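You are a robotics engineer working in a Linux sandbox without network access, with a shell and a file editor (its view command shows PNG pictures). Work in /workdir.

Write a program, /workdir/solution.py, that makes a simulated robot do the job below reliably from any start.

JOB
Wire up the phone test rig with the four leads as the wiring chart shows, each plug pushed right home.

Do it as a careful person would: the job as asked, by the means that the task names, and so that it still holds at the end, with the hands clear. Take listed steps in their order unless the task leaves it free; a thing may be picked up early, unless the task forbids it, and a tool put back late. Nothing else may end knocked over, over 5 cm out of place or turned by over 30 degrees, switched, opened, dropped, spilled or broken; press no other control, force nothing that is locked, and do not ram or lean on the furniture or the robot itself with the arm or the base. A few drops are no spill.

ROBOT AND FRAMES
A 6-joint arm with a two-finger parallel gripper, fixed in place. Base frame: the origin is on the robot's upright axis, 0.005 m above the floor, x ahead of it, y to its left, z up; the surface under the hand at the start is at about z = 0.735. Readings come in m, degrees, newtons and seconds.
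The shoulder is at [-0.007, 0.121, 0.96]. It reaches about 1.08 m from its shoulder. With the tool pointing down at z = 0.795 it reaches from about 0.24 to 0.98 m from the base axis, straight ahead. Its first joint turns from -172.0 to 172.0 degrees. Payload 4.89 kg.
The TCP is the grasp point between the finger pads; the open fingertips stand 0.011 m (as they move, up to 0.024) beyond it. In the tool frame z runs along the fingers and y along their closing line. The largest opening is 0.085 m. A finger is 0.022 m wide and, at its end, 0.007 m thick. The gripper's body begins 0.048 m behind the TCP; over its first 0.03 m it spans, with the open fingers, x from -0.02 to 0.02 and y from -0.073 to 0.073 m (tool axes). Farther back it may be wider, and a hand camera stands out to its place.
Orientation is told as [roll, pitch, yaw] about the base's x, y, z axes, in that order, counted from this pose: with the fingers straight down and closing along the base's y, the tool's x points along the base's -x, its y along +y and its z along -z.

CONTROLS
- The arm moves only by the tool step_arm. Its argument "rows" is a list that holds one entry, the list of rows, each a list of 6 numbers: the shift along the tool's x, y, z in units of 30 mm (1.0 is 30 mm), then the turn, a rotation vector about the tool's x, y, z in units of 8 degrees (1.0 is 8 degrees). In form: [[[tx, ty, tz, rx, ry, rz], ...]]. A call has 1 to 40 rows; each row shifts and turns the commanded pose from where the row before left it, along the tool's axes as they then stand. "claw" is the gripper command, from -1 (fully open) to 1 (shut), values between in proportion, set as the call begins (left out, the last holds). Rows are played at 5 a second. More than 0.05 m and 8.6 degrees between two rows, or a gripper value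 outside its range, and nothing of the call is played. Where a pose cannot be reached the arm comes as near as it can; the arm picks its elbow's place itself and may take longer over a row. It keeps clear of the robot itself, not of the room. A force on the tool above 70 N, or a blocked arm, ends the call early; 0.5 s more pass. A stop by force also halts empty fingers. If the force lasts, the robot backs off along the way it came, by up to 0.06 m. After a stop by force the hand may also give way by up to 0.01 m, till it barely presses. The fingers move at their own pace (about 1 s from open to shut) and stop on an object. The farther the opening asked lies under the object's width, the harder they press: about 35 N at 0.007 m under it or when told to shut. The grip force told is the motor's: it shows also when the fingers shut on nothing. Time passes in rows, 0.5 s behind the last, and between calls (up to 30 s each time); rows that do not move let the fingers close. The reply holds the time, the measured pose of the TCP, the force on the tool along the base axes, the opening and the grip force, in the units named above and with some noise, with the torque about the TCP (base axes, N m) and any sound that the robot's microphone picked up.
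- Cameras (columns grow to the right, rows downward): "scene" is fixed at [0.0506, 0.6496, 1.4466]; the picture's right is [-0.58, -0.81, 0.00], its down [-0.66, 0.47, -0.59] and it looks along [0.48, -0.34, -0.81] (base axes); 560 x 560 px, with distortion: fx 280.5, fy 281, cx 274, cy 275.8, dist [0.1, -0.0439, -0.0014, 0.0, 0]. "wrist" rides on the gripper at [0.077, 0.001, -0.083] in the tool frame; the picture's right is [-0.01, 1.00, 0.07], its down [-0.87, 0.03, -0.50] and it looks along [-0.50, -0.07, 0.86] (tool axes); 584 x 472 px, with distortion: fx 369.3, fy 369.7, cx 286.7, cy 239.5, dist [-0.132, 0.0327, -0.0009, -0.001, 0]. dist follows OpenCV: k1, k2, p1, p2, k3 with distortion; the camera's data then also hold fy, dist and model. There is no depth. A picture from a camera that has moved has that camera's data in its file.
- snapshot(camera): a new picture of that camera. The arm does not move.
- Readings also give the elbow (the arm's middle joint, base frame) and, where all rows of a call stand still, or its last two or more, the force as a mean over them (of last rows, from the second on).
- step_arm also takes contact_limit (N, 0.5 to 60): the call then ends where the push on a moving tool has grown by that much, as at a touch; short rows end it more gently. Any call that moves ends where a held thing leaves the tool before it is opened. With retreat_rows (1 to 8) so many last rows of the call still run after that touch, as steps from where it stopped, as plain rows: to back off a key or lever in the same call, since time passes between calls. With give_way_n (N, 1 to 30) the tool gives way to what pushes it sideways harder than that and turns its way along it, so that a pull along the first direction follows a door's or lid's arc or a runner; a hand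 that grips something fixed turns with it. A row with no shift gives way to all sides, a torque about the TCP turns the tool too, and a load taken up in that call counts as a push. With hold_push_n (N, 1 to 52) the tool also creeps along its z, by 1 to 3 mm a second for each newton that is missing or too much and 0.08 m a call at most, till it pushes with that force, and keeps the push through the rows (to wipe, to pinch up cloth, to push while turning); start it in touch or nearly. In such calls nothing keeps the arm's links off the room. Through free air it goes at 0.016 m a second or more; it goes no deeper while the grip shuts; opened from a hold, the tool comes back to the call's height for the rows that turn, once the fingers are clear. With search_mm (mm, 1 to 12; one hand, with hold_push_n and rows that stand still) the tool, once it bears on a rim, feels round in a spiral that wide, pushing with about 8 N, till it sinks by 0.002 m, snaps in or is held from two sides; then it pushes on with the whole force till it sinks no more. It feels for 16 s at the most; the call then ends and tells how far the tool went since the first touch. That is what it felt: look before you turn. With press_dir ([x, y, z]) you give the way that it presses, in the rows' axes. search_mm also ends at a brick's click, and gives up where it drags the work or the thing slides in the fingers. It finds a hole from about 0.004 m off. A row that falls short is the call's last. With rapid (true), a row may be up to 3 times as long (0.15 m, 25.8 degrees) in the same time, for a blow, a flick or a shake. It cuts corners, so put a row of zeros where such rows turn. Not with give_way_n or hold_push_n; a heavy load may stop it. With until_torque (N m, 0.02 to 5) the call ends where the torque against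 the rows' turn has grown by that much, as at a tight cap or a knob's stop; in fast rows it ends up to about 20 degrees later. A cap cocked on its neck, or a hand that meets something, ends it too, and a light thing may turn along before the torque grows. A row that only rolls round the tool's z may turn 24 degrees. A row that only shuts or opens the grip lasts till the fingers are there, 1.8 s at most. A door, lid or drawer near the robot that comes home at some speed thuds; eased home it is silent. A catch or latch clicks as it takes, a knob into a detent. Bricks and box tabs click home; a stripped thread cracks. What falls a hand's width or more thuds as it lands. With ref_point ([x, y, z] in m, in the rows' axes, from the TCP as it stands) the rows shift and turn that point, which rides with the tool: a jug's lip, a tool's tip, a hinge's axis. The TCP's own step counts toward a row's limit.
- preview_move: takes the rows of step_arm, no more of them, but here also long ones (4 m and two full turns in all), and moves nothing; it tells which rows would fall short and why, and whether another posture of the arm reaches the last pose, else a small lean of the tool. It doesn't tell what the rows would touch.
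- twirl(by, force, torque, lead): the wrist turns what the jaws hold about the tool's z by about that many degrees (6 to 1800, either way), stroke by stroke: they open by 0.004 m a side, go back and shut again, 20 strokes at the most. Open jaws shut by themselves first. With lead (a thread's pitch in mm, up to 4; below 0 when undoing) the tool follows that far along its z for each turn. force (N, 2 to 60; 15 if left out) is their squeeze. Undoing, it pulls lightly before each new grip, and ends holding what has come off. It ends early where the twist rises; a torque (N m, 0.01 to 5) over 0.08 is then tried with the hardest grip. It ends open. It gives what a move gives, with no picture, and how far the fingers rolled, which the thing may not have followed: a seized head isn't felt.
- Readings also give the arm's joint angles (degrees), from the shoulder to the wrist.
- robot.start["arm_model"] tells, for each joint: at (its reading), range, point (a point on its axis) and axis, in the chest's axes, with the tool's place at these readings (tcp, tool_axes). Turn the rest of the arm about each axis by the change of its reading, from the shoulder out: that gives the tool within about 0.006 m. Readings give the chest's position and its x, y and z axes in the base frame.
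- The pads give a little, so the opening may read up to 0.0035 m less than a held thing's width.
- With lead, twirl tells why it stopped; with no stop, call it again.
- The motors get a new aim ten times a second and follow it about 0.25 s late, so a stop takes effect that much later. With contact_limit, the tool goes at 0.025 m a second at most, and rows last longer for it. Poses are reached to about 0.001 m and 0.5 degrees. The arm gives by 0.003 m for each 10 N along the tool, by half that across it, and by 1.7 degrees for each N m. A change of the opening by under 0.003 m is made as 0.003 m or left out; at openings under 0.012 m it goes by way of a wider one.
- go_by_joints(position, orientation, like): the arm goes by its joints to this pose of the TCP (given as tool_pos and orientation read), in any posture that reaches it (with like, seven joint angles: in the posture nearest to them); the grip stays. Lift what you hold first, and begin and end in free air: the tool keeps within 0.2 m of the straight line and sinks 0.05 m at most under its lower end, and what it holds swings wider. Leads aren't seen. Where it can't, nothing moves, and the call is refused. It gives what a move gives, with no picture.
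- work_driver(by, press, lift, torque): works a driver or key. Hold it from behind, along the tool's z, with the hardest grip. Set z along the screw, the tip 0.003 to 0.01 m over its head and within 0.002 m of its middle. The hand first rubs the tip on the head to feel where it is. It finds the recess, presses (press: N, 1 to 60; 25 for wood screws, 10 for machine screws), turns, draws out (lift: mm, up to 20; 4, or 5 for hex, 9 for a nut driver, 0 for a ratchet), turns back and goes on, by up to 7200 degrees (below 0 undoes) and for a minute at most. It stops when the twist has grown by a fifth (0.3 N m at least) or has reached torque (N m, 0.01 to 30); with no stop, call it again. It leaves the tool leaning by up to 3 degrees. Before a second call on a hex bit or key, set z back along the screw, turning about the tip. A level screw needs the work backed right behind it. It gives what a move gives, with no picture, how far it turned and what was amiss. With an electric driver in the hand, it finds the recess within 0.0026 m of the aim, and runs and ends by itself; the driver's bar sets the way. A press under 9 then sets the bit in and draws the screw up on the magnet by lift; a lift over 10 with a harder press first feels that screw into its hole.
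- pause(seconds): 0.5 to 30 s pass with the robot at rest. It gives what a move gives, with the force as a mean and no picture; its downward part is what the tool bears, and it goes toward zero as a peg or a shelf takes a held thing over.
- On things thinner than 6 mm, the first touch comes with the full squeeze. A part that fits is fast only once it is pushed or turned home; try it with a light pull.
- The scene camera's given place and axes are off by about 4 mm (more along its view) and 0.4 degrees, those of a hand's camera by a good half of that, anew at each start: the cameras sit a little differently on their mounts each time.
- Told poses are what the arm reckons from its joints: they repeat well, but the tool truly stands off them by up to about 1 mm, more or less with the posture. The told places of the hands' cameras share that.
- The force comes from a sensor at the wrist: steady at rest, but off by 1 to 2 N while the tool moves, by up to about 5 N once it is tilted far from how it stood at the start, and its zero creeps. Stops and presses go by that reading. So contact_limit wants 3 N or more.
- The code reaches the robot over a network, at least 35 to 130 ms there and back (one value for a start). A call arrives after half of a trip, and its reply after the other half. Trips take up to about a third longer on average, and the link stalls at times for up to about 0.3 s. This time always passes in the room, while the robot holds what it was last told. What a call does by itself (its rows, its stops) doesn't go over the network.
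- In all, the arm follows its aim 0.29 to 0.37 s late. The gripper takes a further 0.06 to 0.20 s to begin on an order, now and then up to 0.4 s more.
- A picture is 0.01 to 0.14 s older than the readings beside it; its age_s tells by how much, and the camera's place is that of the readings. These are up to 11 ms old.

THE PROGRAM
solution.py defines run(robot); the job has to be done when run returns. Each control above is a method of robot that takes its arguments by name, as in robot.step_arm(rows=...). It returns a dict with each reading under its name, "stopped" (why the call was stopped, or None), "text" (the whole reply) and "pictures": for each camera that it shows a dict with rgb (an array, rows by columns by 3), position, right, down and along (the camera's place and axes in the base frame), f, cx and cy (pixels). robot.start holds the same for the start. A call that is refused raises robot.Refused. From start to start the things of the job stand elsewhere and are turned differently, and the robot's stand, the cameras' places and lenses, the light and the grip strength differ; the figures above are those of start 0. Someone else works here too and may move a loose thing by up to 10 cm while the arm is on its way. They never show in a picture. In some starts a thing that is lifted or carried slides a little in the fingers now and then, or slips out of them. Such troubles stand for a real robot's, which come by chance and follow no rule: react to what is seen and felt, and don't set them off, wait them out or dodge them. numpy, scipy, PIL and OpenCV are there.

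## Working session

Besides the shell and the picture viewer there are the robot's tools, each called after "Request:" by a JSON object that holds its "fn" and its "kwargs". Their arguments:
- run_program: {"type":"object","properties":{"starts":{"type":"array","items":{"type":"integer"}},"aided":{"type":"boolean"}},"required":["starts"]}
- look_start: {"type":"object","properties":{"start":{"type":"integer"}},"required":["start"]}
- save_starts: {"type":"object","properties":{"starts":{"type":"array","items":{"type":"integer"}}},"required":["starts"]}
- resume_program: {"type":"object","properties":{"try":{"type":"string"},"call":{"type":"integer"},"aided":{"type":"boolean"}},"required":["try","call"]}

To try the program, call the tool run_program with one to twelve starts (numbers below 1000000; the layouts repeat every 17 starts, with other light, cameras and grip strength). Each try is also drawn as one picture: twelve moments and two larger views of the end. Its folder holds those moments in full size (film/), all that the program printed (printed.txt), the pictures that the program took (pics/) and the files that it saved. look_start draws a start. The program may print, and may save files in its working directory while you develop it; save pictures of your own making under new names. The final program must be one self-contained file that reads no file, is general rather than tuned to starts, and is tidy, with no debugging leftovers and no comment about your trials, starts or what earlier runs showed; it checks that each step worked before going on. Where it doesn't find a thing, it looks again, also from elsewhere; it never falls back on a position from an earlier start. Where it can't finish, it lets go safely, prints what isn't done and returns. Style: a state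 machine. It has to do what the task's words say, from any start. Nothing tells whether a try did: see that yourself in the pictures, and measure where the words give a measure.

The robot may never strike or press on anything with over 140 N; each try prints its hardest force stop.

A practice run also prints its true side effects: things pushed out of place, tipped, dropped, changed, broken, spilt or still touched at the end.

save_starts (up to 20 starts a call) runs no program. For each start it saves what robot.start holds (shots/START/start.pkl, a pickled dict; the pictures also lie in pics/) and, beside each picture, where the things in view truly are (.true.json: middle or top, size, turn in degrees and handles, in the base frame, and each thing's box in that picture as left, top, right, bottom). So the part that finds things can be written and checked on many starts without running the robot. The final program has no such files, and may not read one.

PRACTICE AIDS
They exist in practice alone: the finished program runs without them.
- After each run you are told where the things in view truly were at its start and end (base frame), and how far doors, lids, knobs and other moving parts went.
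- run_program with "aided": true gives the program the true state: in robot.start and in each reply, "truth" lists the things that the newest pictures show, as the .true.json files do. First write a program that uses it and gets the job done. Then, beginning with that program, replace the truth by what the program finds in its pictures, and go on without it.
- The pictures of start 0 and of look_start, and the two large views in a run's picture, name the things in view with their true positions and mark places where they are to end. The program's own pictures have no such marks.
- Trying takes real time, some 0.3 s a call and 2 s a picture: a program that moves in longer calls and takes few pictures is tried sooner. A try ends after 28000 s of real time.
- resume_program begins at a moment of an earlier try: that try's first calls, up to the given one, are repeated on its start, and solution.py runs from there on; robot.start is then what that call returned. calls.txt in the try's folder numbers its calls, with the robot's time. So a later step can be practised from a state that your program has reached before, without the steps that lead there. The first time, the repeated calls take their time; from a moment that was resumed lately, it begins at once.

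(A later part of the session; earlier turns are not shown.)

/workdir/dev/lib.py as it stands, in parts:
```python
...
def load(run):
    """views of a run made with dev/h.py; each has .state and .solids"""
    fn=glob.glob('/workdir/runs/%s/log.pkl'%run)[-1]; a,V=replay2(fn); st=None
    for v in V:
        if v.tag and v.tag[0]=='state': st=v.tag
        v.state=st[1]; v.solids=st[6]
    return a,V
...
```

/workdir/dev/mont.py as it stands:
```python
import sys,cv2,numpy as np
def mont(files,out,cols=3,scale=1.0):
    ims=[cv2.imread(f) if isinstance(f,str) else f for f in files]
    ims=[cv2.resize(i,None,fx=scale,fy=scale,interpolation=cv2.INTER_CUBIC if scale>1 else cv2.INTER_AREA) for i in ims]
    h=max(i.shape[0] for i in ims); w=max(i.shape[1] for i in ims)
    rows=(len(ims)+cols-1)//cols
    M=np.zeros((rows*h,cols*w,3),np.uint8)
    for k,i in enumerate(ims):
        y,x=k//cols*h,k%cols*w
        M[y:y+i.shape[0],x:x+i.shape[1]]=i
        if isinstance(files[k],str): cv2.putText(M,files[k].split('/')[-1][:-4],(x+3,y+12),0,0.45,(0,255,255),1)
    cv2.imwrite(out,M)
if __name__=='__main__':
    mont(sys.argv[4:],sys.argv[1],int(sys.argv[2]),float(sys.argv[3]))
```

```bash
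cd /workdir && cat src/h_job.py
```

```text
# ---------------------------------------------------------------- the job

OVERVIEW = Pose(np.array([0.21, -0.16, 0.29]), 90, 8)
CHART_VIEWS = [Pose(np.array(tip), heading, 36) for tip, heading in (
    ((0.06, -0.08, 0.33), 80), ((0.36, -0.08, 0.33), 100), ((0.21, 0.0, 0.33), 90), ((0.0, 0.0, 0.33), 90))]
SOCKET_VIEWS = [Pose(np.array([u, -0.06, 0.05]), heading, lean) for u, heading, lean in (
    (0.38, 90, 30), (0.34, 115, 25), (0.28, 65, 25), (0.22, 90, 36),
    (0.22, 90, 12), (0.14, 115, 25), (0.08, 65, 25), (0.035, 90, 30))]
FRONT_VIEW = Pose(np.array([0.21, -0.11, 0.31]), 90, -8)
ROUND_VIEWS = [Pose(np.array([u, v, 0.32]), heading, lean) for u, v, heading, lean in (
    (-0.15, -0.04, 90, -6), (0.0, 0.12, 0, 0), (0.44, 0.11, 180, 0), (0.56, -0.05, 90, -3))]
CARRY_HEIGHT, HANGING_HEIGHT = 0.07, 0.49
MOST_TRIES, MOST_STEPS = 16, 500

Plan = namedtuple("Plan", "cost lead plug grasp pinch hanging")


class Lead:
    """One row of the chart, and what is known of that lead."""

    def __init__(self, colour, sockets):
        self.colour = colour
        self.sockets = [SOCKETS[name] for name in sockets]
        self.empty = list(self.sockets)
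        self.loose = []
        self.tries = 0

    @property
    def is_begun(self):
        return len(self.empty) == 1

    def other(self, plug):
        return next((other for other in self.loose if other is not plug), None)

    def passes(self, socket):
        """Whether this lead has to be carried past a socket on the way to its own."""
        return any((plug.frame.origin[0] - socket.u) * (self.sockets[0].u - socket.u) < 0 for plug in self.loose)

    def socket_for(self, plug):
        """The socket that takes this plug; of two alike, the one that leaves the lead uncrossed."""
        fitting = [socket for socket in self.empty if socket.kind == plug.kind]
        other = self.other(plug)
        return fitting[-1 if other and plug.frame.into(other.frame.origin)[1] > 0 else 0]


def behind_rig(point):
    return bool(point[1] > 0.05 and RIG_BOXES[0][0][0] < point[0] < RIG_BOXES[-1][1][0])


class Job:
    """The state machine: each state is a method that returns the next one."""

    def __init__(self, robot):
        self.arm = Arm(robot)
        self.room = Room(self.arm)
        self.places = {}           # of the sockets, by name
        self.finger_view, self.socket_views = None, []
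        self.leads = []
        self.sights = []           # of the table since it was last touched
        self.inspected, self.false_places = [], []
        self.surveys = 0
        self.plan = self.hold = self.socket = None
        self.gripping = False

    def run(self):
        state = self.find_rig
        for _ in range(MOST_STEPS):
            try:
                state = state()
            except (Stopped, self.arm.robot.Refused):
                state = self.recover if self.leads else None
            if state is None:
                break
        self.report()

    # ---- learning the place

    def find_rig(self):
        """Finds the rig in the first pictures, or else by looking around, and confirms it from above."""
        arm = self.arm
        base, first = arm.world, arm.pose.at_height(max(arm.pose.tip[2], ROUGH_TABLE_Z + 0.3))
        for bearing in (None, 0, 45, -45):
            if bearing is not None:
                arm.world = base
                arm.travel(first, Pose(0.55 * unit(bearing), bearing, 10).at_height(first.tip[2] + 0.05))
            rig, score = find_rig([arm.look(), arm.scene_view()])
            if score > 0.55:
                arm.world = rig
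                arm.travel(arm.pose.at_height(0.3), OVERVIEW, opening=FULL_OPENING)
                view = arm.look()
                rig, score = Likeness(rig_looks(), [view]).refine(base)
                if score > 0.65:
                    arm.world = arm.world @ rig
                    self.sights = [self.room.sight(arm.place(view))]
                    return self.feel_table
        arm.world = base
        print("The rig wasn't found.")
        return None

    def feel_table(self):
        """Finds the table's height by touching a bare spot of it."""
        arm = self.arm
        spots = np.array([[u, -0.09, 0] for u in (0.2, 0.16, 0.24, 0.12, 0.28, 0.08, 0.32)])
        spot = spots[crowding_at(self.room, self.sights, spots, EDGE_CHANNELS).argmin()]
        arm.travel(Pose(spot + 0.03 * UP, 90), opening=0.024, rest=1)
        self.finger_view = arm.look()
        height = arm.feel_down(0.06)
        if height is None:
            print("The table wasn't felt.")
            return None
        arm.world = arm.world @ Frame(height * UP, np.eye(3))
        arm.travel(arm.pose.at_height(0.06), step=0.015)
        return self.measure_sockets

    def measure_sockets(self):
        """Looks at the sockets from close by, and fits the rig and the camera's mounting to them."""
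        arm = self.arm
        for shift in ([0, 0, 0], [0.015, -0.01, 0.01], [-0.015, -0.02, 0]):
            self.socket_views = []
            for pose in SOCKET_VIEWS:
                arm.travel(pose.shifted(shift), opening=FULL_OPENING, rest=1)
                self.socket_views.append(arm.look())
            for _ in range(3):
                fit = fit_sockets([arm.place(view) for view in self.socket_views], arm.place(self.finger_view))
                if fit:
                    rig, mount_error, self.places = fit
                    arm.world, arm.mount_error = arm.world @ rig, arm.mount_error @ mount_error
            if len(self.places) == len(SOCKETS):
                return self.read_chart
        print("The sockets weren't all found.")
        return None

    def read_chart(self):
        """Reads the wiring off the chart, from two places or more."""
        views = []
        for pose in CHART_VIEWS:
            self.room.go(pose, step=0.04)
            views.insert(0, self.arm.look())
            chart = len(views) > 1 and find_chart(views)
            wiring = chart and read_wiring(views, chart, self.socket_views)
            if wiring:
                self.room.put("chart", chart.solid())
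                self.leads, self.sights = [Lead(*row) for row in wiring], []
                return self.survey
        print("The chart couldn't be read.")
        return None

    # ---- choosing a plug

    def waiting(self):
        """The leads to look for next: one that is half plugged in comes before the others."""
        leads = [lead for lead in self.leads if lead.empty and lead.tries < MOST_TRIES]
        return [lead for lead in leads if lead.is_begun and lead.tries < MOST_TRIES // 2] or leads

    def survey(self):
        """Looks round the table till the loose plugs show clearly."""
        leads = self.waiting()
        if not leads:
            return self.check_all
        again = bool(self.sights)
        last_seen = [plug.frame.origin[0] for lead in leads for plug in lead.loose]
        way_round = -1 if last_seen and min(last_seen) > RIG_MIDDLE[0] else 1
        shift = 0.03 * unit(137 * self.surveys) * again
        self.surveys += 1
        self.inspected = []
        poses = [FRONT_VIEW] + ROUND_VIEWS[::way_round]
        for pose in poses:
            self.room.go(pose.shifted(shift), opening=FULL_OPENING, step=0.04)
            self.sights.append(self.room.sight(self.arm.look()))
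            for lead in leads:
                lead.loose = find_plugs(self.sights, lead.colour, [socket.kind for socket in lead.empty],
                                        pose is poses[-1], self.false_places)
            if not again and all(sum(plug.score > 0.7 for plug in lead.loose) == len(lead.empty) for lead in leads):
                break
        return self.choose

    def plans_for(self, lead, plug):
        """Ways to take a plug: straight to its socket, or else first to a free spot."""
        room, sights = self.room, self.sights
        cable = [frame.origin for end in lead.loose for frame in trace_cable(sights, end, LEAD_LENGTH / 2)]
        cable += [end.frame.origin for end in lead.loose]
        others = [other for other in self.leads if other is not lead and other.empty]
        covered = any((clutter_at(sights, np.array(cable), [other.colour]) > 0.6).any() for other in others)
        in_the_way = any(other.passes(socket) for other in others for socket in lead.sockets)
        cost = 6 * covered + 3 * in_the_way + 10 * max(0.65 - plug.score, 0) + lead.tries
        grasp = plug_grasp(room, sights, plug)
        if grasp:
            other = lead.other(plug)
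            stuck = other is None or plug_grasp(room, sights, other) is None
            hanging = not lead.is_begun and (stuck or any(map(behind_rig, cable)))
            distance = abs(plug.frame.origin[0] - RIG_MIDDLE[0]) + plug.frame.origin[1]
            yield Plan(cost + grasp.cost + 2 * hanging + 5 * distance, lead, plug, grasp, None, hanging)
        pinch = (not grasp or grasp.cost > 5) and plan_pinch(room, sights, plug)
        if pinch:
            yield Plan(cost + 9 + pinch.grasp.cost, lead, plug, None, pinch, False)

    def choose(self):
        plans = [plan for lead in self.waiting() for plug in lead.loose for plan in self.plans_for(lead, plug)]
        self.plan = min(plans, key=lambda plan: plan.cost, default=None)
        if self.plan is None:
            for lead in self.waiting():
                lead.tries += 3
            self.sights = self.sights[-1:]
            return self.survey
        if not any(plug is self.plan.plug for plug in self.inspected):
            return self.inspect
        self.plan.lead.tries += 1
        return self.take_plug if self.plan.grasp else self.shift_plug

    def inspect(self):
        """Looks at the chosen plug from close by; it may have been moved, or be no plug at all."""
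        lead, plug = self.plan.lead, self.plan.plug
        sights, seen = [], None
        for swing, tilt, distance in ((0, 0, 0.19), (30, 25, 0.17)):
            pose = self.room.viewpoint(plug.frame, plug.frame.heading + swing, tilt, distance)
            if pose is not None and not (seen and seen.lies_flat and seen.score > 0.7):
                self.room.go(pose, opening=CARRY_OPENING)
                sights.append(self.room.sight(self.arm.look()))
                seen = look_again(sights, plug)
        if not seen:
            lead.tries += 1
            self.false_places.append(plug.frame.origin)
            self.sights = sights
            return self.survey
        self.sights += sights
        lead.loose = [seen if other is plug else other for other in lead.loose]
        self.inspected.append(seen)
        return self.choose

    # ---- handling

    def close_on(self, grasp):
        """Lowers the fingers to just above the table and shuts them; False if they land on something or get nothing."""
        arm = self.arm
        self.room.tried.append(grasp.pose)
        arm.travel(grasp.pose.shifted(0.013 * UP), step=0.008, rest=1, opening=grasp.opening)
        height = arm.feel_down(0.02)
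        if height is not None and height < 0.0025:
            arm.move(grasp.pose.at_height(Pose.of(arm.tool).tip[2] + 0.0008))
            arm.grip(0)
            self.gripping = arm.gap > 0.0006
        return self.gripping

    def let_go(self, opening):
        """Opens the fingers and lifts them clear."""
        self.arm.grip(opening)
        self.gripping, self.sights = False, []
        self.arm.travel(self.arm.pose.shifted(0.04 * UP), step=0.012)
        self.arm.travel(self.arm.pose.at_height(max(0.16, self.arm.pose.tip[2])))

    def take_plug(self):
        """Takes the chosen plug off the table, after a last look from right above it."""
        arm, lead, plug, grasp = self.arm, self.plan.lead, self.plan.plug, self.plan.grasp
        self.socket = lead.socket_for(plug)
        self.room.go(grasp.pose.shifted(0.03 * UP), opening=grasp.opening, step=0.02)
        sight = self.room.sight(arm.look())
        there = refit([self.sights[-1], sight], plug)
        shift = (there.frame.origin - plug.frame.origin) * [1, 1, 0]
        unmoved = refit([sight], there).score > 0.5 * plug.score and np.linalg.norm(shift) < 0.005
        if unmoved and self.close_on(grasp._replace(pose=grasp.pose.shifted(shift))):
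            self.hold = Hold(arm, there)
            if self.hold.is_firm:
                return self.carry_hanging if self.plan.hanging else self.carry
            if abs(arm.gap - plug.kind.thickness) < 0.001:
                return self.put_down
        self.let_go(grasp.opening)
        return self.survey

    def free_spot(self, near, depth, colours):
        """A bare place in front of the rig, as near as may be to a place along it."""
        spots = np.array([[RIG_MIDDLE[0] + shift, -depth, 0.003] for shift in np.arange(-0.37, 0.371, 0.01)])
        costs = crowding_at(self.room, self.sights, spots, colours) + 2 * np.abs(spots[:, 0] - near)
        costs += [not self.arm.reaches(Pose(spot, 90, PLUG_LEANS[0])) for spot in spots]
        return spots[costs.argmin()]

    def carry_hanging(self):
        """Lifts the whole lead over the boxes and lays it down in front of its sockets."""
        arm, lead = self.arm, self.plan.lead
        side = 1 if self.socket is lead.sockets[0] else -1
        others = [colour for colour in EDGE_CHANNELS if colour != lead.colour]
        landing = self.free_spot(self.socket.u + side * 0.1, 0.1, others)
        end = self.hold.pose_at(np.array([landing[0] - side * 0.12, 0, SOCKET_HEIGHT]), -0.03)
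        curve = laying_curve(end, side)
        arm.travel(arm.pose.shifted(0.03 * UP), step=0.01)
        arm.travel(arm.pose.at_height(0.2), *(pose.at_height(HANGING_HEIGHT)._replace(lean=pose.lean + 20)
                                              for pose in (arm.pose, curve[0])), step=0.025)
        arm.travel(curve[0].shifted(0.04 * UP), step=0.02, rest=12)
        arm.travel(*curve)
        return self.carry

    def way_round_rig(self):
        """The poses that take the hand from beside or behind the boxes round the nearer end to their front."""
        u, v, _ = self.arm.pose.tip
        wide = RIG_MIDDLE[0] + np.sign(u - RIG_MIDDLE[0]) * max(abs(u - RIG_MIDDLE[0]), 0.31)
        corners = [(wide, max(v, 0.16))] * behind_rig((u, v)) + [(wide, -0.07)]
        beside = v > -0.06 and abs(u - RIG_MIDDLE[0]) > 0.25 or behind_rig((u, v))
        return [self.arm.pose._replace(tip=np.array([*corner, 0])) for corner in corners if beside]

    def carry(self):
        """Takes the plug low round the rig's corner to its socket, and sees how it sits in the fingers."""
        arm, hold, place = self.arm, self.hold, self.places[self.socket.name]
        arm.travel(arm.pose.at_height(max(arm.pose.tip[2], 0.03)), step=0.01)
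        self.room.go(*self.way_round_rig(), hold.pose_at(place, -0.06), hold.backdrop_pose(place),
                     height=CARRY_HEIGHT, step=0.015)
        hold.look()
        return self.insert if self.can_insert() else self.put_down

    def can_insert(self):
        hold = self.hold
        most_of_the_way = hold.pose_at(self.places[self.socket.name], hold.kind.pin_length - 0.002)
        boxes = Room(self.arm)
        return hold.is_firm and 5 < hold.hand.lean < 36 and boxes.clearance(most_of_the_way, self.arm.gap) > 0

    def put_down(self):
        """Lays what is held on a free spot, to take it anew; a plug held by its broad sides is tipped over."""
        arm, kind = self.arm, self.plan.plug.kind
        on_edge = not kind.round and abs(arm.gap - kind.thickness) < 0.001
        roll = on_edge * (50 if self.plan.lead.tries % 2 else -50)
        spot = self.free_spot(arm.pose.tip[0], 0.1 if on_edge else 0.07, EDGE_CHANNELS)
        self.room.go(Pose(spot + 0.04 * UP, 90, PLUG_LEANS[0], roll), height=CARRY_HEIGHT, step=0.015)
        arm.feel_down(0.05)
        arm.move(arm.pose.shifted((0.008 if on_edge else 0.002) * UP), step=0.004)
        self.let_go(0.024)
        return self.survey

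    def insert(self):
        if not self.hold.insert(self.places[self.socket.name]):
            return self.put_down
        self.leave_socket()
        return self.accept if self.hold.snapped else self.check_seat

    def leave_socket(self):
        self.arm.grip(self.socket.kind.width + 0.006)
        self.arm.move(self.arm.pose.shifted([0, -0.006, 0.016]), step=0.005)
        self.arm.travel(self.arm.pose.shifted([0, -0.03, 0.03]), step=0.015)
        self.let_go(CARRY_OPENING)

    def owner(self, socket):
        return next(lead for lead in self.leads if socket in lead.sockets)

    def accept(self):
        """Notes that the socket is filled."""
        lead, place, half = self.owner(self.socket), self.places[self.socket.name], self.socket.kind.width / 2
        if self.socket in lead.empty:
            lead.empty.remove(self.socket)
        self.room.put(self.socket.name, place + box_corners((-half, -0.04, -0.006), (half, 0, 0.006)))
        return self.survey

    def seat_gap(self, socket):
        """How far the plug in a socket stands off it, as seen from above; None if none is there."""
        home, boxes = seat_frame(self.places[socket.name]), Room(self.arm)
        for pose in filter(None, (boxes.viewpoint(home, 90, tilt, 0.19) for tilt in (8, 20))):
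            self.room.go(pose, opening=CARRY_OPENING)
            view = self.arm.look()
            shown = view.clear & ~view.silhouette(boxes.solids.values() if socket.face_brightness < 0.3 else [])
            fits = [fit_plug([view], [shown], self.owner(socket).colour, socket.kind, home, SEATED_SPREAD,
                             start=np.array([x, 0, 0, 0, 0, 0])) for x in (0, -1, -2)]
            frame, agreement = max(fits, key=lambda fit: fit[1])
            if agreement > 0.45:
                return -home.into(frame.origin)[0]
        return None

    def check_seat(self):
        """Looks whether the plug is home; if it stands off, takes it again and pushes it on."""
        arm, socket, lead = self.arm, self.socket, self.owner(self.socket)
        gap = self.seat_gap(socket)
        if gap is not None and gap < 0.0012:
            return self.accept
        self.room.remove(socket.name)
        if socket not in lead.empty:
            lead.empty = [other for other in lead.sockets if other is socket or other in lead.empty]
        lead.tries += 1
        if gap is None or lead.tries > MOST_TRIES:
            return self.survey
        place = self.places[socket.name]
        plug = Plug(lead.colour, socket.kind, seat_frame(place, gap), 1.0)
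        pose = Pose(plug.frame.out([-GRIP_SETBACK - 0.001, 0, -0.005]), 90, 18)
        self.room.go(pose.shifted([0, -0.006, 0.03]), opening=socket.kind.width + 0.007, step=0.02)
        arm.travel(pose, step=0.004, rest=1)
        arm.grip(0)
        self.hold = Hold(arm, plug)
        self.hold.push(HARD_PUSH)
        self.leave_socket()
        return self.accept if self.hold.snapped else self.check_seat

    def shift_plug(self):
        """Pinches a plug that can't be taken properly where it lies, or its cable, and lays it on a free spot."""
        arm, (grasp, behind, turned) = self.arm, self.plan.pinch
        self.room.go(grasp.pose.shifted(0.03 * UP), opening=grasp.opening, step=0.02)
        if self.close_on(grasp):
            heading = 90 - np.sign(wrap(grasp.pose.heading - arm.outward(grasp.pose.tip) + 11)) * turned / 4.5
            target = self.plan.lead.socket_for(self.plan.plug).u
            depth = np.clip(0.19 - behind, 0.045, 0.1 if turned else 0.07)
            spot = self.free_spot(np.clip(grasp.pose.tip[0], target - 0.1, target + 0.1), depth, EDGE_CHANNELS)
            end = Pose(spot - behind * unit(heading), heading + turned, grasp.pose.lean / 2).at_height(0.006)
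            above = end.shifted(0.4 * behind * unit(heading) + (0.02 + 0.8 * behind) * UP)
            self.room.go(*self.way_round_rig(), above, height=max(above.tip[2], CARRY_HEIGHT), step=0.012)
            arm.travel(end, step=0.008)
        self.let_go(grasp.opening)
        return self.survey

    def recover(self):
        """After a move that was stopped: sets down what is still held, and looks at everything anew."""
        if self.gripping and self.arm.gap > 0.0006:
            self.gripping = False
            return self.put_down
        self.let_go(CARRY_OPENING)
        return self.survey

    # ---- the end

    def check_all(self):
        """Looks at every plug once more: work on the others may have pulled one out."""
        for lead in self.leads:
            for self.socket in lead.sockets:
                if self.socket not in lead.empty:
                    gap = self.seat_gap(self.socket)
                    if gap is None or gap > 0.0015:
                        return self.check_seat
        return self.clear_hand

    def clear_hand(self):
        self.room.go(OVERVIEW, opening=CARRY_OPENING)
        return None

    def report(self):
        """Tells what is left undone."""
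        if not self.leads:
            print("Not done: no lead is plugged in.")
        for lead in self.leads:
            for socket in lead.empty:
                print(f"Not done: the {lead.colour} lead isn't home in {socket.name}.")


def run(robot):
    Job(robot).run()
```

```bash
cd /workdir && cat dev/h.py dev/lib.py dev/ed.py dev/s.py dev/x5.py dev/t_held.py build.sh; ls dev runs; nproc
```

```text
np.set_printoptions(suppress=True,linewidth=200,precision=3)
def _truth(a,col,near=None):
    T=[t for n,k,r in a.robot.log[-3:] for t in r.get('truth',[]) if col in t['name'] and 'plug' in t['name']]
    if near is not None: T=sorted(T,key=lambda t:np.linalg.norm(a.world.into(t['centre'])-near))[:1]
    return T
def _err(a,p):
    mid=p.frame.out([(p.kind.pin_length-SLEEVE_LENGTH)/2,0,0]); T=_truth(a,p.colour,mid)
    if not T: return ''
    t=T[0]; e=(mid-a.world.into(t['centre']))@turn(p.frame.heading)*1000
    return 'err%s'%np.r_[e,wrap(p.frame.heading-(t['yaw']+90-a.world.heading)),p.frame.pitch-(t['tilt']-90)].round(1)
def _pl(p): return '%s %s (%.3f %.3f %.3f) h%.0f p%.0f r%.0f s%.2f'%(p.colour,p.kind.name,*p.frame.origin,p.frame.heading,p.frame.pitch,p.frame.roll,p.score)
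def _wrap(cls,name,after,before=None):
    f=getattr(cls,name)
    @functools.wraps(f)
    def g(s,*a,**k):
        if before: before(s,*a)
        try: r=f(s,*a,**k)
        except Stopped as e:
            if cls is Job: print('   STOPPED',name,str(e)[:150],s.arm.pose.tip,s.arm.gap)
            raise
        after(s,r,*a); return r
    setattr(cls,name,g)
def _calls(a): return sum(n not in('note','start') for n,_,_ in a.robot.log)
def _state(name):
    def before(s):
        a=s.arm; a.robot.note('state',name,a.world.origin,a.world.axes,a.mount_error.origin,a.mount_error.axes,dict(s.room.solids))
        print('%d t%.0f %s'%(_calls(a),a.reply['t'],name.upper()))
    def after(s,r):
        a=s.arm
        if name=='measure_sockets':
            a.robot.note('rig',a.world.origin,a.world.axes); a.robot.note('mount',a.mount_error.origin,a.mount_error.axes)
            print('   mount',a.mount_error.origin*1000,'sock z',np.array([p[2] for p in s.places.values()])*1000)
        if name=='survey':
            for l in s.waiting():
                for p in l.loose: print('   ',_pl(p))
        if name=='choose' and s.plan:
            p=s.plan; g=p.grasp or p.pinch.grasp
            print('   plan %.1f %s lean %.0f open %.0f gcost %.1f'%(p.cost,_pl(p.plug),g.pose.lean,g.opening*1000,g.cost),'HANG'*p.hanging,'PINCH %.3f %d'%p.pinch[1:] if p.pinch else '',_err(a,p.plug) if r.__name__!='inspect' else '')
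        if name in('take_plug','shift_plug'): print('   gap',a.gap,'grip',a.reply['grasp_force'],r.__name__,s.hold and (s.hold.hand.tip*1000).round(1))
    _wrap(Job,name,after,before)
for _n in 'find_rig feel_table measure_sockets read_chart survey choose inspect take_plug carry_hanging carry put_down insert accept check_seat shift_plug tip_over recover check_all clear_hand'.split():
    if hasattr(Job,_n): _state(_n)
_wrap(Job,'seat_gap',lambda s,r,k:print('   seat',k.name,r and round(r*1000,1)))
_wrap(Arm,'feel_down',lambda s,r,*a:print('   felt',r and round(r*1000,1),s.force.round(1)))
_wrap(Hold,'look',lambda s,r,*a:print('   held',(s.hand.tip*1000).round(1),'lean %.1f ag %.2f'%(s.hand.lean,r),_err(s.arm,Plug(s.colour,s.kind,s.frame(s.arm.tool),0))))
_wrap(Hold,'is_caught',lambda s,r:print('   caught',r,[(np.array(q['force'])@s.arm.world.axes).round(1) for n,k,q in s.arm.robot.log[-3:]]))
def _push(s,r,lim):
    a=s.arm; out=[]; keep=a.reply; place=_J[0].places[_J[0].socket.name]
    for n,k,q in a.robot.log[s._n:]:
        a.reply=q; p=(s.frame(a.tool).out([BODY_HALF+s.kind.pin_length,0,0])-place)*1000
        out.append('%.1f:%.0f%s'%(p[1],-a.force[1],'*' if q.get('heard') else ''))
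    print('   push',s.kind.name,s.snapped,'off',p[[0,2]].round(1),'d %.1f |'%p[1],' '.join(out)); a.reply=keep
_wrap(Hold,'push',_push,lambda s,*a:setattr(s,'_n',len(s.arm.robot.log)))
_J=[]
def run(robot):
    import sys,traceback,time
    robot=Rec(robot); old=sys.stdout; sys.stdout=open('out.txt','w',buffering=1); t0=time.process_time()
    try:
        job=Job(robot); _J[:]=[job]; job.run()
        print('left',[k.name for l in job.leads for k in l.empty],'tries',[l.tries for l in job.leads],'cpu %.0f'%(time.process_time()-t0),file=old)
    except Exception: traceback.print_exc(file=old,limit=-3)
    finally: sys.stdout.close(); sys.stdout=old; robot.save()
import glob,sys,pickle,json,os
sys.path.insert(0,'/workdir/dev')
for f in sorted(glob.glob('/workdir/src/*.py')): exec(compile(open(f).read(),f,'exec'))
from mont import mont
class Fake:
    def __init__(s,st): s.start=st
def shot(s): return pickle.load(open(f'/workdir/shots/{s}/start.pkl','rb'))
def draw_solids(im,view,solids,col=(0,255,255),k=1):
    for s in solids:
        cv2.polylines(im,[cv2.convexHull(np.rint(((view.project(s)+0.5)*k-0.5)*8).astype(np.int32))],True,col,1,cv2.LINE_AA,3)
    return im
def bgr(v): return v.rgb[...,::-1].copy()
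def unpack(r):
    r=dict(r); r['pictures']={k:dict(p,rgb=cv2.imdecode(p['rgb'],1)) for k,p in r.get('pictures',{}).items()}; return r
def replay(fn):
    log=pickle.load(open(fn,'rb')); a=Arm(Fake(unpack(log[0][2]))); V=[]; T={}
    for n,kw,r in log:
        if n=='note' and kw[0]=='rig': a.world=Frame(kw[1],kw[2])
    for n,kw,r in log:
        for t in r.get('truth',[]): T[(t['name'],tuple(t['centre']))]=t
        if 'tool_pos' in r: a.reply=r
        if n=='snapshot' and kw['camera']=='wrist':
            v=a.wrist_view(unpack(r)['pictures']['wrist']); v.gap=a.gap; V.append(v)
    return a,V,list(T.values())
def calibrated(s):
    a,V,T=replay('/workdir/data/survey%d.pkl'%s)
    for _ in range(2):
        rig,me,S=fit_sockets(V[6:14]); a.world=a.world@rig; a.mount_error=a.mount_error@me
        for v in V: v.frame=rig.inverse()@v.frame@me; v.tool=rig.inverse()@v.tool
    return a,V,T
GOOD=[s for s in range(17) if s not in (4,8,12)]
def replay2(fn):
    """views with the notes applied as they come; each view has .truth, .call, .gap"""
    log=pickle.load(open(fn,'rb')); a=Arm(Fake(unpack(log[0][2]))); V=[]; c=0
    for n,kw,r in log:
        if n=='note' and kw[0]=='rig': a.world=Frame(kw[1],kw[2])
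        if n=='note' and kw[0]=='mount': a.mount_error=Frame(kw[1],kw[2])
    tag=None
    for n,kw,r in log:
        if n=='note': tag=kw
        if n not in('note','start'): c+=1
        if 'tool_pos' in r: a.reply=r
        if n=='snapshot' and kw['camera']=='wrist':
            v=a.wrist_view(unpack(r)['pictures']['wrist']); v.gap=a.gap; v.call=c; v.truth=r.get('truth',[]); v.tag=tag; v.t=a.reply['t']; V.append(v)
    return a,V
def crop(v,p,half=80,k=2):
    c=v.project(p); im=cv2.getRectSubPix(bgr(v),(2*half,2*half),tuple(map(float,np.rint(c)+0.5)))
    im=cv2.resize(im,None,fx=k,fy=k,interpolation=cv2.INTER_CUBIC); cv2.putText(im,str(getattr(v,'call','')),(3,14),0,0.5,(0,255,255)); return im
np.set_printoptions(linewidth=200,suppress=True,precision=4)
KINDS={'black':(BARREL,BARREL),'orange':(WIDE,SLIM),'white':(WIDE,SLIM),'green':(JACK,JACK)}
KN={k.name:k for k in (BARREL,WIDE,SLIM,JACK)}
def perr(a,p,T):
    c=[t for t in T if p.colour in t['name'] and 'plug' in t['name']]
    if not c: return None
    mid=p.frame.out([(p.kind.pin_length-SLEEVE_LENGTH)/2,0,0])
    t=min(c,key=lambda t:np.linalg.norm(a.world.into(t['centre'])-mid))
    e=(mid-a.world.into(t['centre']))@turn(p.frame.heading)*1000
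    return np.r_[e,wrap(p.frame.heading-(t['yaw']+90-a.world.heading)),p.frame.pitch-(t['tilt']-90),p.frame.roll], p.kind.name in t['name']
def draw_plug(im,v,p,col=(0,255,255),k=1,off=0):
    for sh in plug_shapes(p.kind):
        cv2.polylines(im,[cv2.convexHull(np.rint(((v.project(p.frame.out(sh))-off+0.5)*k-0.5)*8).astype(np.int32))],True,col,1,cv2.LINE_AA,3)
def pcrop(v,p,half=50,k=3,txt=''):
    c=np.rint(v.project(p.frame.origin)); im=crop(v,p.frame.origin,half,k); draw_plug(im,v,p,k=k,off=c-half+1)
    cv2.putText(im,txt,(3,im.shape[0]-5),0,0.45,(255,0,255)); return im
def load(run):
    """views of a run made with dev/h.py; each has .state and .solids"""
    fn=glob.glob('/workdir/runs/%s/log.pkl'%run)[-1]; a,V=replay2(fn); st=None
    for v in V:
        if v.tag and v.tag[0]=='state': st=v.tag
        v.state=st[1]; v.solids=st[6]
    return a,V
def of(V,*states): return [v for v in V if v.state in states]
def sub(path,old,new,count=1):
    path='/workdir/src/'+path; s=open(path).read(); assert old in s,(path,old); open(path,'w').write(s.replace(old,new,count))
def cut(path,a,b,new):
    path='/workdir/src/'+path; s=open(path).read(); i=s.index(a); j=s.index(b,i) if b else len(s); open(path,'w').write(s[:i]+new+s[j:])
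A,B,C,D,E,F,G,H='a_core.py b_rig.py c_sockets.py d_chart.py e_leads.py f_room.py g_hold.py h_job.py'.split()
# one line per handling: s.py run...
import sys,re
for run in sys.argv[1:]:
    print('==',run); line=''; plan=''; seats=[]
    for l in open('/workdir/runs/%s/out.txt'%run):
        l=l.rstrip()
        m=re.match(r'\s+plan \S+ (\w+) (\w+) \((\S+) (\S+) (\S+)\) h(\S+) p(\S+) r(\S+) s(\S+) lean (\S+) open \S+ gcost (\S+) (\S*) (PINCH \S+ \S+)?',l)
        if m:
            g=m.groups(); plan='%s-%s(%.0f,%.0f,%.0f)h%s'%(g[0][:2],g[1][0],*[float(x)*1000 for x in g[2:5]],g[5])+(' p%s'%g[6] if abs(float(g[6]))>5 else '')+(' r%s'%g[7] if abs(float(g[7]))>12 else '')+(' s%s'%g[8] if float(g[8])<.75 else '')+(' l%s'%g[9] if g[9] not in('14','0') else '')+(' g%s'%g[10] if float(g[10])>1.5 else '')+' '+g[11][:1]+(g[12] or '').replace('INCH ',''); continue
        m=re.match(r'(\d+) t\d+ (\w+)',l)
        if m:
            c,s=m.groups()
            if s in('TAKE_PLUG','SHIFT_PLUG'): print(line); line=c+' '+plan
            elif s in('PUT_DOWN','RECOVER','CHECK_SEAT'): line+=' '+s
            elif s=='SURVEY' and prev in('INSPECT','CHOOSE','TAKE_PLUG'): line+=' [%s:%s>SURVEY]'%(c,prev)
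            prev=s; continue
        m=re.match(r'\s+felt (\S+)',l)
        if m and line and (m.group(1)=='None' or float(m.group(1))>1.5): line+=' felt'+m.group(1)
        m=re.match(r'\s+held \[\s*(\S+)\s+\S+\s+(\S+)\s*\] lean (\S+) ag (\S+)',l)
        if m: line+=' held(%.0f,%.0f,%.0f'%tuple(map(float,m.groups()[:3]))+(' a'+m.group(4) if float(m.group(4))<.7 else '')+')'
        m=re.match(r'\s+push \w+ (\w)\w+ off \[(.*?)\] d (\S+)',l)
        if m: line+=' %s%s'%(m.group(1),m.group(3))+('[%s]'%m.group(2) if max(abs(float(x)) for x in m.group(2).split())>1 else '')
        if 'caught' in l: line+=' c'+l.split()[1][0]
        if 'STOPPED' in l or 'Not done' in l or "n't" in l: line+=' '+l.strip()[:90]
        if l.startswith('   seat'): seats.append(l.split()[-1])
    print(line); print('seats',' '.join(seats))

def run(robot):
    np.set_printoptions(suppress=True,precision=1)
    a=Arm(robot); a.world=Frame([0.5058160646722499, 0.523667646731277, 0.7354015879966966],[[0.6982749095990719, 0.7158296806948042, 0.00013733456181117736], [-0.7158296668157648, 0.698274923104331, -0.00014096124034156034], [-0.0001968015202523096, 1.215437328919633e-07, 0.9999999806345731]])
    a.travel(a.pose.at_height(.3))
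    for h,ds in ((180,(.017,.023,.03,.036,.042,.048,.054,.06)),(90,(.035,.045,.055,.062,.069,.076)),(0,(.03,.045,.06,.075,.09,.1,.11))):
        for d in ds:
            a.travel(a.pose.at_height(.14),Pose(np.array([.456+d,.03,.14]),h),opening=.024,rest=1)
            free=a.move(a.pose.at_height(.012),step=.004,contact_limit=4)
            print(h,d,free,a.tool.into([.456,.03,.13])*1000)
    a.travel(a.pose.at_height(.2))
import sys
exec(open('/workdir/dev/lib.py').read())
import re
ims=[]
for run in sys.argv[2:]:
    a,V=load(run); txt=open('/workdir/runs/%s/out.txt'%run).read()
    for v in of(V,'carry'):
        T=[t for t in v.truth if 'plug' in t['name']]
        if not T: continue
        t=min(T,key=lambda t:np.linalg.norm(a.world.into(t['centre'])-Pose.of(v.tool).tip))
        col,kn=t['name'].split()[:2]; k=KN[kn]
        if not re.search(sys.argv[1],t['name']): continue
        f=Frame(a.world.into(t['centre']),turn(90,t['tilt']-90)); f=f@Frame([-(k.pin_length-.01)/2,0,0],np.eye(3))
        h=Hold.__new__(Hold); h.arm=a; h.colour=col; h.kind=k; h.hand=Hold.squared(f,v.tool); a.look=lambda:v
        t0=h.hand; ag=h.look()
        s='%s %.1f %.1f %.1f a%.2f'%(run[4:],*((h.hand.tip-t0.tip)*1000)[[0,2]],h.hand.lean-t0.lean,ag); print(col,kn,s)
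        ims.append(pcrop(v,Plug(col,k,h.frame(v.tool),0),50,4,s))
mont(ims[:8],'/workdir/v/a.png',4,1)
#!/bin/bash
# build.sh            -> final program;   build.sh dev/x.py ... -> program with dev harness appended
cd /workdir; if [ $# -eq 0 ]; then cat src/*.py > solution.py; else cat src/*.py dev/rec.py "$@" > solution.py; fi
python3 -m py_compile solution.py && wc -l solution.py
dev:
base.py
ed.py
exp.py
h.py
lib.py
mont.py
o.sh
rec.py
s.py
show.py
t0.py
t_ba.py
t_ch.py
t_ch2.py
t_det.py
t_hand.py
t_held.py
t_mos.py
t_plan.py
t_rig.py
t_seat.py
t_sock.py
t_sv.py
vis.py
x1.py
x2.py
x3.py
x4.py
x5.py
xlib.py

runs:
002_start0
003_start0
005_start0
005_start1
005_start2
005_start3
005_start4
005_start5
005_start6
005_start7
005_start8
006_start10
006_start11
006_start12
006_start13
006_start14
006_start15
006_start16
006_start9
007_start6
008_start3
009_start14
009_start3
009_start6
009_start7
010_start14
010_start3
010_start6
011_start3
012_start10
012_start9
013_start7
014_start0
014_start1
014_start2
015_start0
016_start0
016_start11
016_start13
016_start2
016_start3
016_start4
016_start5
016_start6
2
```

```bash
cd /workdir && python3 dev/s.py 016_start0 016_start2 016_start3 016_start4 016_start5 016_start6 016_start13; cat dev/show.py dev/t_sock.py dev/o.sh
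```

```text
== 016_start0

41 wh-s(623,131,4)h102 l26 g1.6  held(-4,1,25) T6.7
77 wh-w(517,-8,6)h-7 P0.000 180 STOPPED shift_plug out of reach, approached as far as the arm can [ 0.376 -0.097  0.069] 0 RECOVER PUT_DOWN
95 wh-w(412,-166,5)h-65  held(-4,-3,21) F4.3[-0.2  1.2] cT F6.8 CHECK_SEAT F9.7 CHECK_SEAT
180 gr-j(551,133,5)h62 H held(-3,-1,12) F10.8 cT T15.7
234 gr-j(303,-136,5)h117  held(-4,-1,12) T15.0
277 bl-b(-177,20,6)h109 s0.73  held(-5,-3,16) F6.9 cT T10.3
324 bl-b(-143,-80,6)h153 P0.043 0
339 bl-b(-21,-38,6)h115  held(-3,-2,11) T9.5
378 or-w(-118,60,6)h69 H held(-3,-2,14) T9.6
420 or-s(258,-70,5)h44  held(-3,-1,14) T6.7
seats 4.4 0.3 -0.1 1.0 0.4 0.1 0.9 0.0 -0.3 -1.0
== 016_start2

43 bl-b(-136,141,6)h86  felt3.2 [51:TAKE_PLUG>SURVEY]
67 bl-b(-161,126,6)h78 s0.73  held(-3,-2,12) T9.7
104 bl-b(-67,-92,6)h161  held(-4,-2,10) T9.9
149 gr-j(508,107,5)h130 g2.3  felt2.5 held(-2,1,14) T15.7[-0.4 -1.1]
190 gr-j(474,-95,5)h20  held(-3,-1,12) T14.9
238 wh-w(568,49,5)h127 H held(-3,-1,11) T7.7
278 wh-s(331,-78,4)h58  held(-2,-1,9) F-1.3 cF held(-4,-2,9 a0.61) F-0.2 cF held(-4,-2,9 a0.64) F-0.1[-0.9 -1.3] cF held(-4,-1,8 a0.66) T6.3[-0.5  1.9]
368 or-s(75,158,4)h89 P0.000 0
386 or-s(-38,-65,5)h68 H held(-2,-0,12) T5.9
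425 or-w(184,-82,6)h75 g3.7  held(-4,-2,14) T8.6
seats 0.0 0.8 0.2 0.5 0.6 1.2 -0.6 -0.6
== 016_start3

41 or-w(-166,83,6)h93 H held(-3,-2,12) T9.6
83 or-s(261,-102,5)h46  held(-4,-2,15) T6.8
126 bl-b(-195,8,6)h107 s0.70  held(-3,-3,12) T10.2
164 bl-b(-76,-120,6)h136  held(-3,-4,12) T10.2
203 wh-s(620,85,4)h108 H held(-4,-1,13) T6.5
242 wh-w(246,-41,5)h68 l26  held(-3,-1,26) T8.5
279 gr-j(458,-56,5)h147 P0.038 0
294 gr-j(389,-69,5)h97  held(-3,-1,12) T14.7
335 gr-j(434,-96,5)h56  held(-3,-1,12) T14.2
seats -0.7 -0.0 0.0 0.1 0.1 0.6 -0.4 -0.3
== 016_start4

41 wh-w(601,169,6)h46  held(-4,-3,15) F4.7 cT T9.3
88 wh-s(446,-19,5)h29 l10 P0.058 0
103 wh-s(438,-76,4)h-27 P0.000 0
118 wh-s(187,-65,4)h126  held(-2,-2,17) T5.4[0.2 1.1]
157 gr-j(512,-101,5)h152  held(-3,-1,12) T14.2
197 gr-j(500,-87,5)h62  held(-4,-2,11) T13.1
240 or-s(68,237,5)h103 H held(-4,-1,13) T5.6
279 or-w(104,-155,6)h68  held(-3,-3,15) T8.9
320 bl-b(-161,-17,6)h118  held(-4,-4,13) T10.2
357 bl-b(-96,-101,6)h144  held(-4,-3,13) T10.8
seats -0.9 -0.5 0.6 0.8 0.1 1.2 0.8 0.4
== 016_start5

41 wh-w(526,-66,5)h100  held(-4,-2,12) F5.0 cT T9.7
87 wh-s(430,-101,4)h28  held(-3,-2,11) T5.8
129 or-s(3,202,5)h128 H held(-4,-1,13) T7.3
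170 or-w(111,-34,6)h147 P0.038 0
185 or-w(20,-81,5)h-164  held(-3,-3,15) T8.7[ 1.1 -0.1]
230 bl-b(-196,119,6)h108 s0.72  held(-3,-2,12) F8.3 cT T12.4[1.1 0.3]
277 bl-b(-69,-72,6)h165  held(-4,-3,13 a0.69) T11.5
317 gr-j(472,150,5)h29 l-10 P0.000 0
334 gr-j(462,-72,5)h53 g1.7 P0.083 0 felt3.2
345 gr-j(493,-63,5)h8 g1.6 P0.038 0
370 gr-j(535,-72,5)h34 g2.1 P0.103 0
385 gr-j(501,-122,5)h10  held(-3,-2,14) T14.1
425 gr-j(494,-25,5)h15 l-10 P0.000 0
440 gr-j(546,-57,5)h15  held(-3,-2,14) F10.2[1.2 0.2] cT T14.2[1.4 0.9]
seats -1.5 -0.5 0.5 -0.3 -0.4 0.6 0.2 0.2
== 016_start6

39 or-w(-132,6,6)h97  held(-3,-2,15) T9.9
76 or-s(63,-130,5)h-176  held(-4,-1,14) T7.1
117 bl-b(-166,-41,6)h99 s0.70  held(-4,-2,12) T10.6
157 bl-b(-116,-106,6)h152  held(-4,-3,12) T10.3
197 wh-s(520,59,4)h90 l10 P0.063 0
226 wh-w(443,-71,9)h69 r91 l13  PUT_DOWN
246 wh-s(404,-79,4)h87  held(-2,-1,8) T5.4[0.7 1.4]
280 wh-w(497,-96,5)h32  held(-4,-3,14) T9.2
318 gr-j(544,138,5)h89 H held(-3,-1,13) T14.8
364 gr-j(325,-78,5)h117 g3.7  held(-4,-1,12) T14.3
seats -0.8 0.1 0.3 0.2 0.1 1.3 -0.4 -0.3
== 016_start13

41 or-s(-36,-35,5)h102  held(-2,-1,15) T6.8
76 or-w(-30,-80,6)h154  held(-2,-2,15) T9.0
122 wh-s(624,164,4)h94  held(-3,-1,12 a0.63) T6.9
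158 wh-w(404,-57,5)h-10 l10 P0.038 0
183 wh-w(442,-102,9)h12 r92 l13  PUT_DOWN
211 wh-w(452,-73,11)h46 r107  PUT_DOWN
239 wh-w(478,-100,9)h26 r96 l13  PUT_DOWN
257 wh-w(461,-73,5)h49 g6.0  PUT_DOWN
285 wh-w(501,-103,10)h34 r101 l13  PUT_DOWN
303 wh-w(499,-91,6)h58 g6.0  PUT_DOWN
329 gr-j(417,247,5)h147 H held(-2,-1,13) T18.3
378 gr-j(400,-43,5)h56 P0.058 0
393 gr-j(249,-101,5)h-165  held(-2,-1,13) T18.5
446 wh-w(553,-109,13)h44 p-22 r91 l-8  PUT_DOWN
466 wh-w(251,-75,6)h62 s0.71  [476:TAKE_PLUG>SURVEY]
484 bl-b(-88,151,5)h115 s0.67 l-10 P0.000 0
503 bl-b(-64,-41,6)h107 s0.63  held(-2,-2,13) T11.5
541 bl-b(-85,-62,6)h150 s0.73  held(-3,-2,12) T11.5
581 wh-w(250,-75,7)h61 g6.0  [591:TAKE_PLUG>SURVEY]
595 wh-w(250,-75,6)h62 s0.70 P0.033 0
612 wh-w(464,-109,7)h80 s0.73  [622:TAKE_PLUG>SURVEY]
628 wh-w(464,-109,7)h81 s0.73 g6.0  [638:TAKE_PLUG>SURVEY]
644 wh-w(465,-109,7)h81 s0.74 P0.038 0
659 wh-w(449,-144,6)h35  [669:TAKE_PLUG>SURVEY] Not done: the white lead isn't home in METER OUT.
seats -1.0 0.0 0.3 -0.0 0.3 -0.2 -0.7
# show.py run out cols scale calls...   (a-b ranges)
import sys
exec(open('/workdir/dev/lib.py').read())
a,V=load(sys.argv[1]); ims=[]
for c in sys.argv[5:]:
    lo,hi=(map(int,c.split('-')) if '-' in c else (int(c),int(c)))
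    for v in V:
        if lo<=v.call<=hi:
            im=bgr(v); cv2.putText(im,'%d %s'%(v.call,v.state),(3,24),0,0.9,(0,255,255),2); ims.append(im)
mont(ims,'/workdir/v/%s.png'%sys.argv[2],int(sys.argv[3]),float(sys.argv[4])); print(len(ims))
from lib import *
US=[0,.069,.107,.145,.197,.241,.322,.349,.418]; ims=[]
for s in (0,1,5,7,10,14):
    a,V,T=replay('data/survey%d.pkl'%s)
    for u0,k in zip(US,(13,13,12,11,9,9,7,6,6)):
        g=np.arange(-0.012,0.012,0.00015); u,w=np.meshgrid(g,-g); P=np.stack([u+u0,0*u,w+0.038],-1)
        m=V[k].project(P).astype(np.float32); im=cv2.remap(bgr(V[k]),m,None,cv2.INTER_CUBIC); im[0]=255; im[:,0]=255; ims.append(im)
mont(ims,'v/a.png',9,1)
#!/bin/bash
# compact log: o.sh run [from-line-regex]
cut -c1-${W:-170} /workdir/runs/$1/out.txt | grep -v -E "CHOOSE|ACCEPT|INSPECT" | grep -v -E "^    (black|white|green|orange)" | awk '/^   plan/{p=$0;next}{if(p!=""){print p;p=""}print}'
```

```bash
cd /workdir && grep -n -E "^[0-9]+ t[0-9]+ (SURVEY|INSPECT|TAKE|PUT|SHIFT)" runs/016_start13/out.txt | cut -d: -f2 | tr '\n' ' ' | cut -c1-1500; python3 - <<'E'
exec(open('/workdir/dev/lib.py').read())
a,V=load('016_start13')
print()
print([(v.call,v.state[:3]) for v in V if 110<v.call<330])
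E
```

```text
29 t41 SURVEY 39 t66 INSPECT 41 t78 TAKE_PLUG 72 t134 SURVEY 74 t137 INSPECT 76 t142 TAKE_PLUG 108 t193 SURVEY 118 t215 INSPECT 120 t224 INSPECT 122 t231 TAKE_PLUG 154 t290 SURVEY 156 t293 INSPECT 158 t300 SHIFT_PLUG 169 t324 SURVEY 179 t346 INSPECT 183 t359 TAKE_PLUG 190 t371 PUT_DOWN 197 t390 SURVEY 207 t412 INSPECT 211 t426 TAKE_PLUG 218 t438 PUT_DOWN 225 t456 SURVEY 235 t478 INSPECT 239 t491 TAKE_PLUG 246 t503 PUT_DOWN 253 t521 SURVEY 255 t526 INSPECT 257 t532 TAKE_PLUG 264 t545 PUT_DOWN 271 t563 SURVEY 281 t586 INSPECT 285 t599 TAKE_PLUG 292 t610 PUT_DOWN 299 t629 SURVEY 301 t633 INSPECT 303 t639 TAKE_PLUG 310 t651 PUT_DOWN 317 t668 SURVEY 327 t692 INSPECT 329 t704 TAKE_PLUG 374 t797 SURVEY 376 t800 INSPECT 378 t806 SHIFT_PLUG 389 t832 SURVEY 391 t835 INSPECT 393 t840 TAKE_PLUG 432 t902 SURVEY 442 t924 INSPECT 446 t937 TAKE_PLUG 453 t951 PUT_DOWN 460 t970 SURVEY 464 t977 INSPECT 466 t985 TAKE_PLUG 476 t1002 SURVEY 480 t1009 INSPECT 484 t1019 SHIFT_PLUG 495 t1047 SURVEY 499 t1054 INSPECT 503 t1062 TAKE_PLUG 537 t1120 SURVEY 539 t1123 INSPECT 541 t1128 TAKE_PLUG 575 t1184 SURVEY 577 t1187 INSPECT 581 t1194 TAKE_PLUG 591 t1210 SURVEY 593 t1213 INSPECT 595 t1218 SHIFT_PLUG 606 t1243 SURVEY 610 t1250 INSPECT 612 t1254 TAKE_PLUG 622 t1271 SURVEY 626 t1278 INSPECT 628 t1283 TAKE_PLUG 638 t1299 SURVEY 642 t1306 INSPECT 644 t1311 SHIFT_PLUG 655 t1333 SURVEY 657 t1337 INSPECT 659 t1342 TAKE_PLUG 669 t1358 SURVEY 

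[(112, 'sur'), (114, 'sur'), (116, 'sur'), (118, 'sur'), (120, 'ins'), (122, 'ins'), (124, 'tak'), (133, 'car'), (156, 'sur'), (158, 'ins'), (171, 'sur'), (173, 'sur'), (175, 'sur'), (177, 'sur'), (179, 'sur'), (181, 'ins'), (183, 'ins'), (185, 'tak'), (199, 'sur'), (201, 'sur'), (203, 'sur'), (205, 'sur'), (207, 'sur'), (209, 'ins'), (211, 'ins'), (213, 'tak'), (227, 'sur'), (229, 'sur'), (231, 'sur'), (233, 'sur'), (235, 'sur'), (237, 'ins'), (239, 'ins'), (241, 'tak'), (255, 'sur'), (257, 'ins'), (259, 'tak'), (273, 'sur'), (275, 'sur'), (277, 'sur'), (279, 'sur'), (281, 'sur'), (283, 'ins'), (285, 'ins'), (287, 'tak'), (301, 'sur'), (303, 'ins'), (305, 'tak'), (319, 'sur'), (321, 'sur'), (323, 'sur'), (325, 'sur'), (327, 'sur'), (329, 'ins')]
```

```bash
cd /workdir && python3 dev/show.py 016_start13 a 3 0.8 118 156 179 207 235 255 281 301 444
```

```text
9
```

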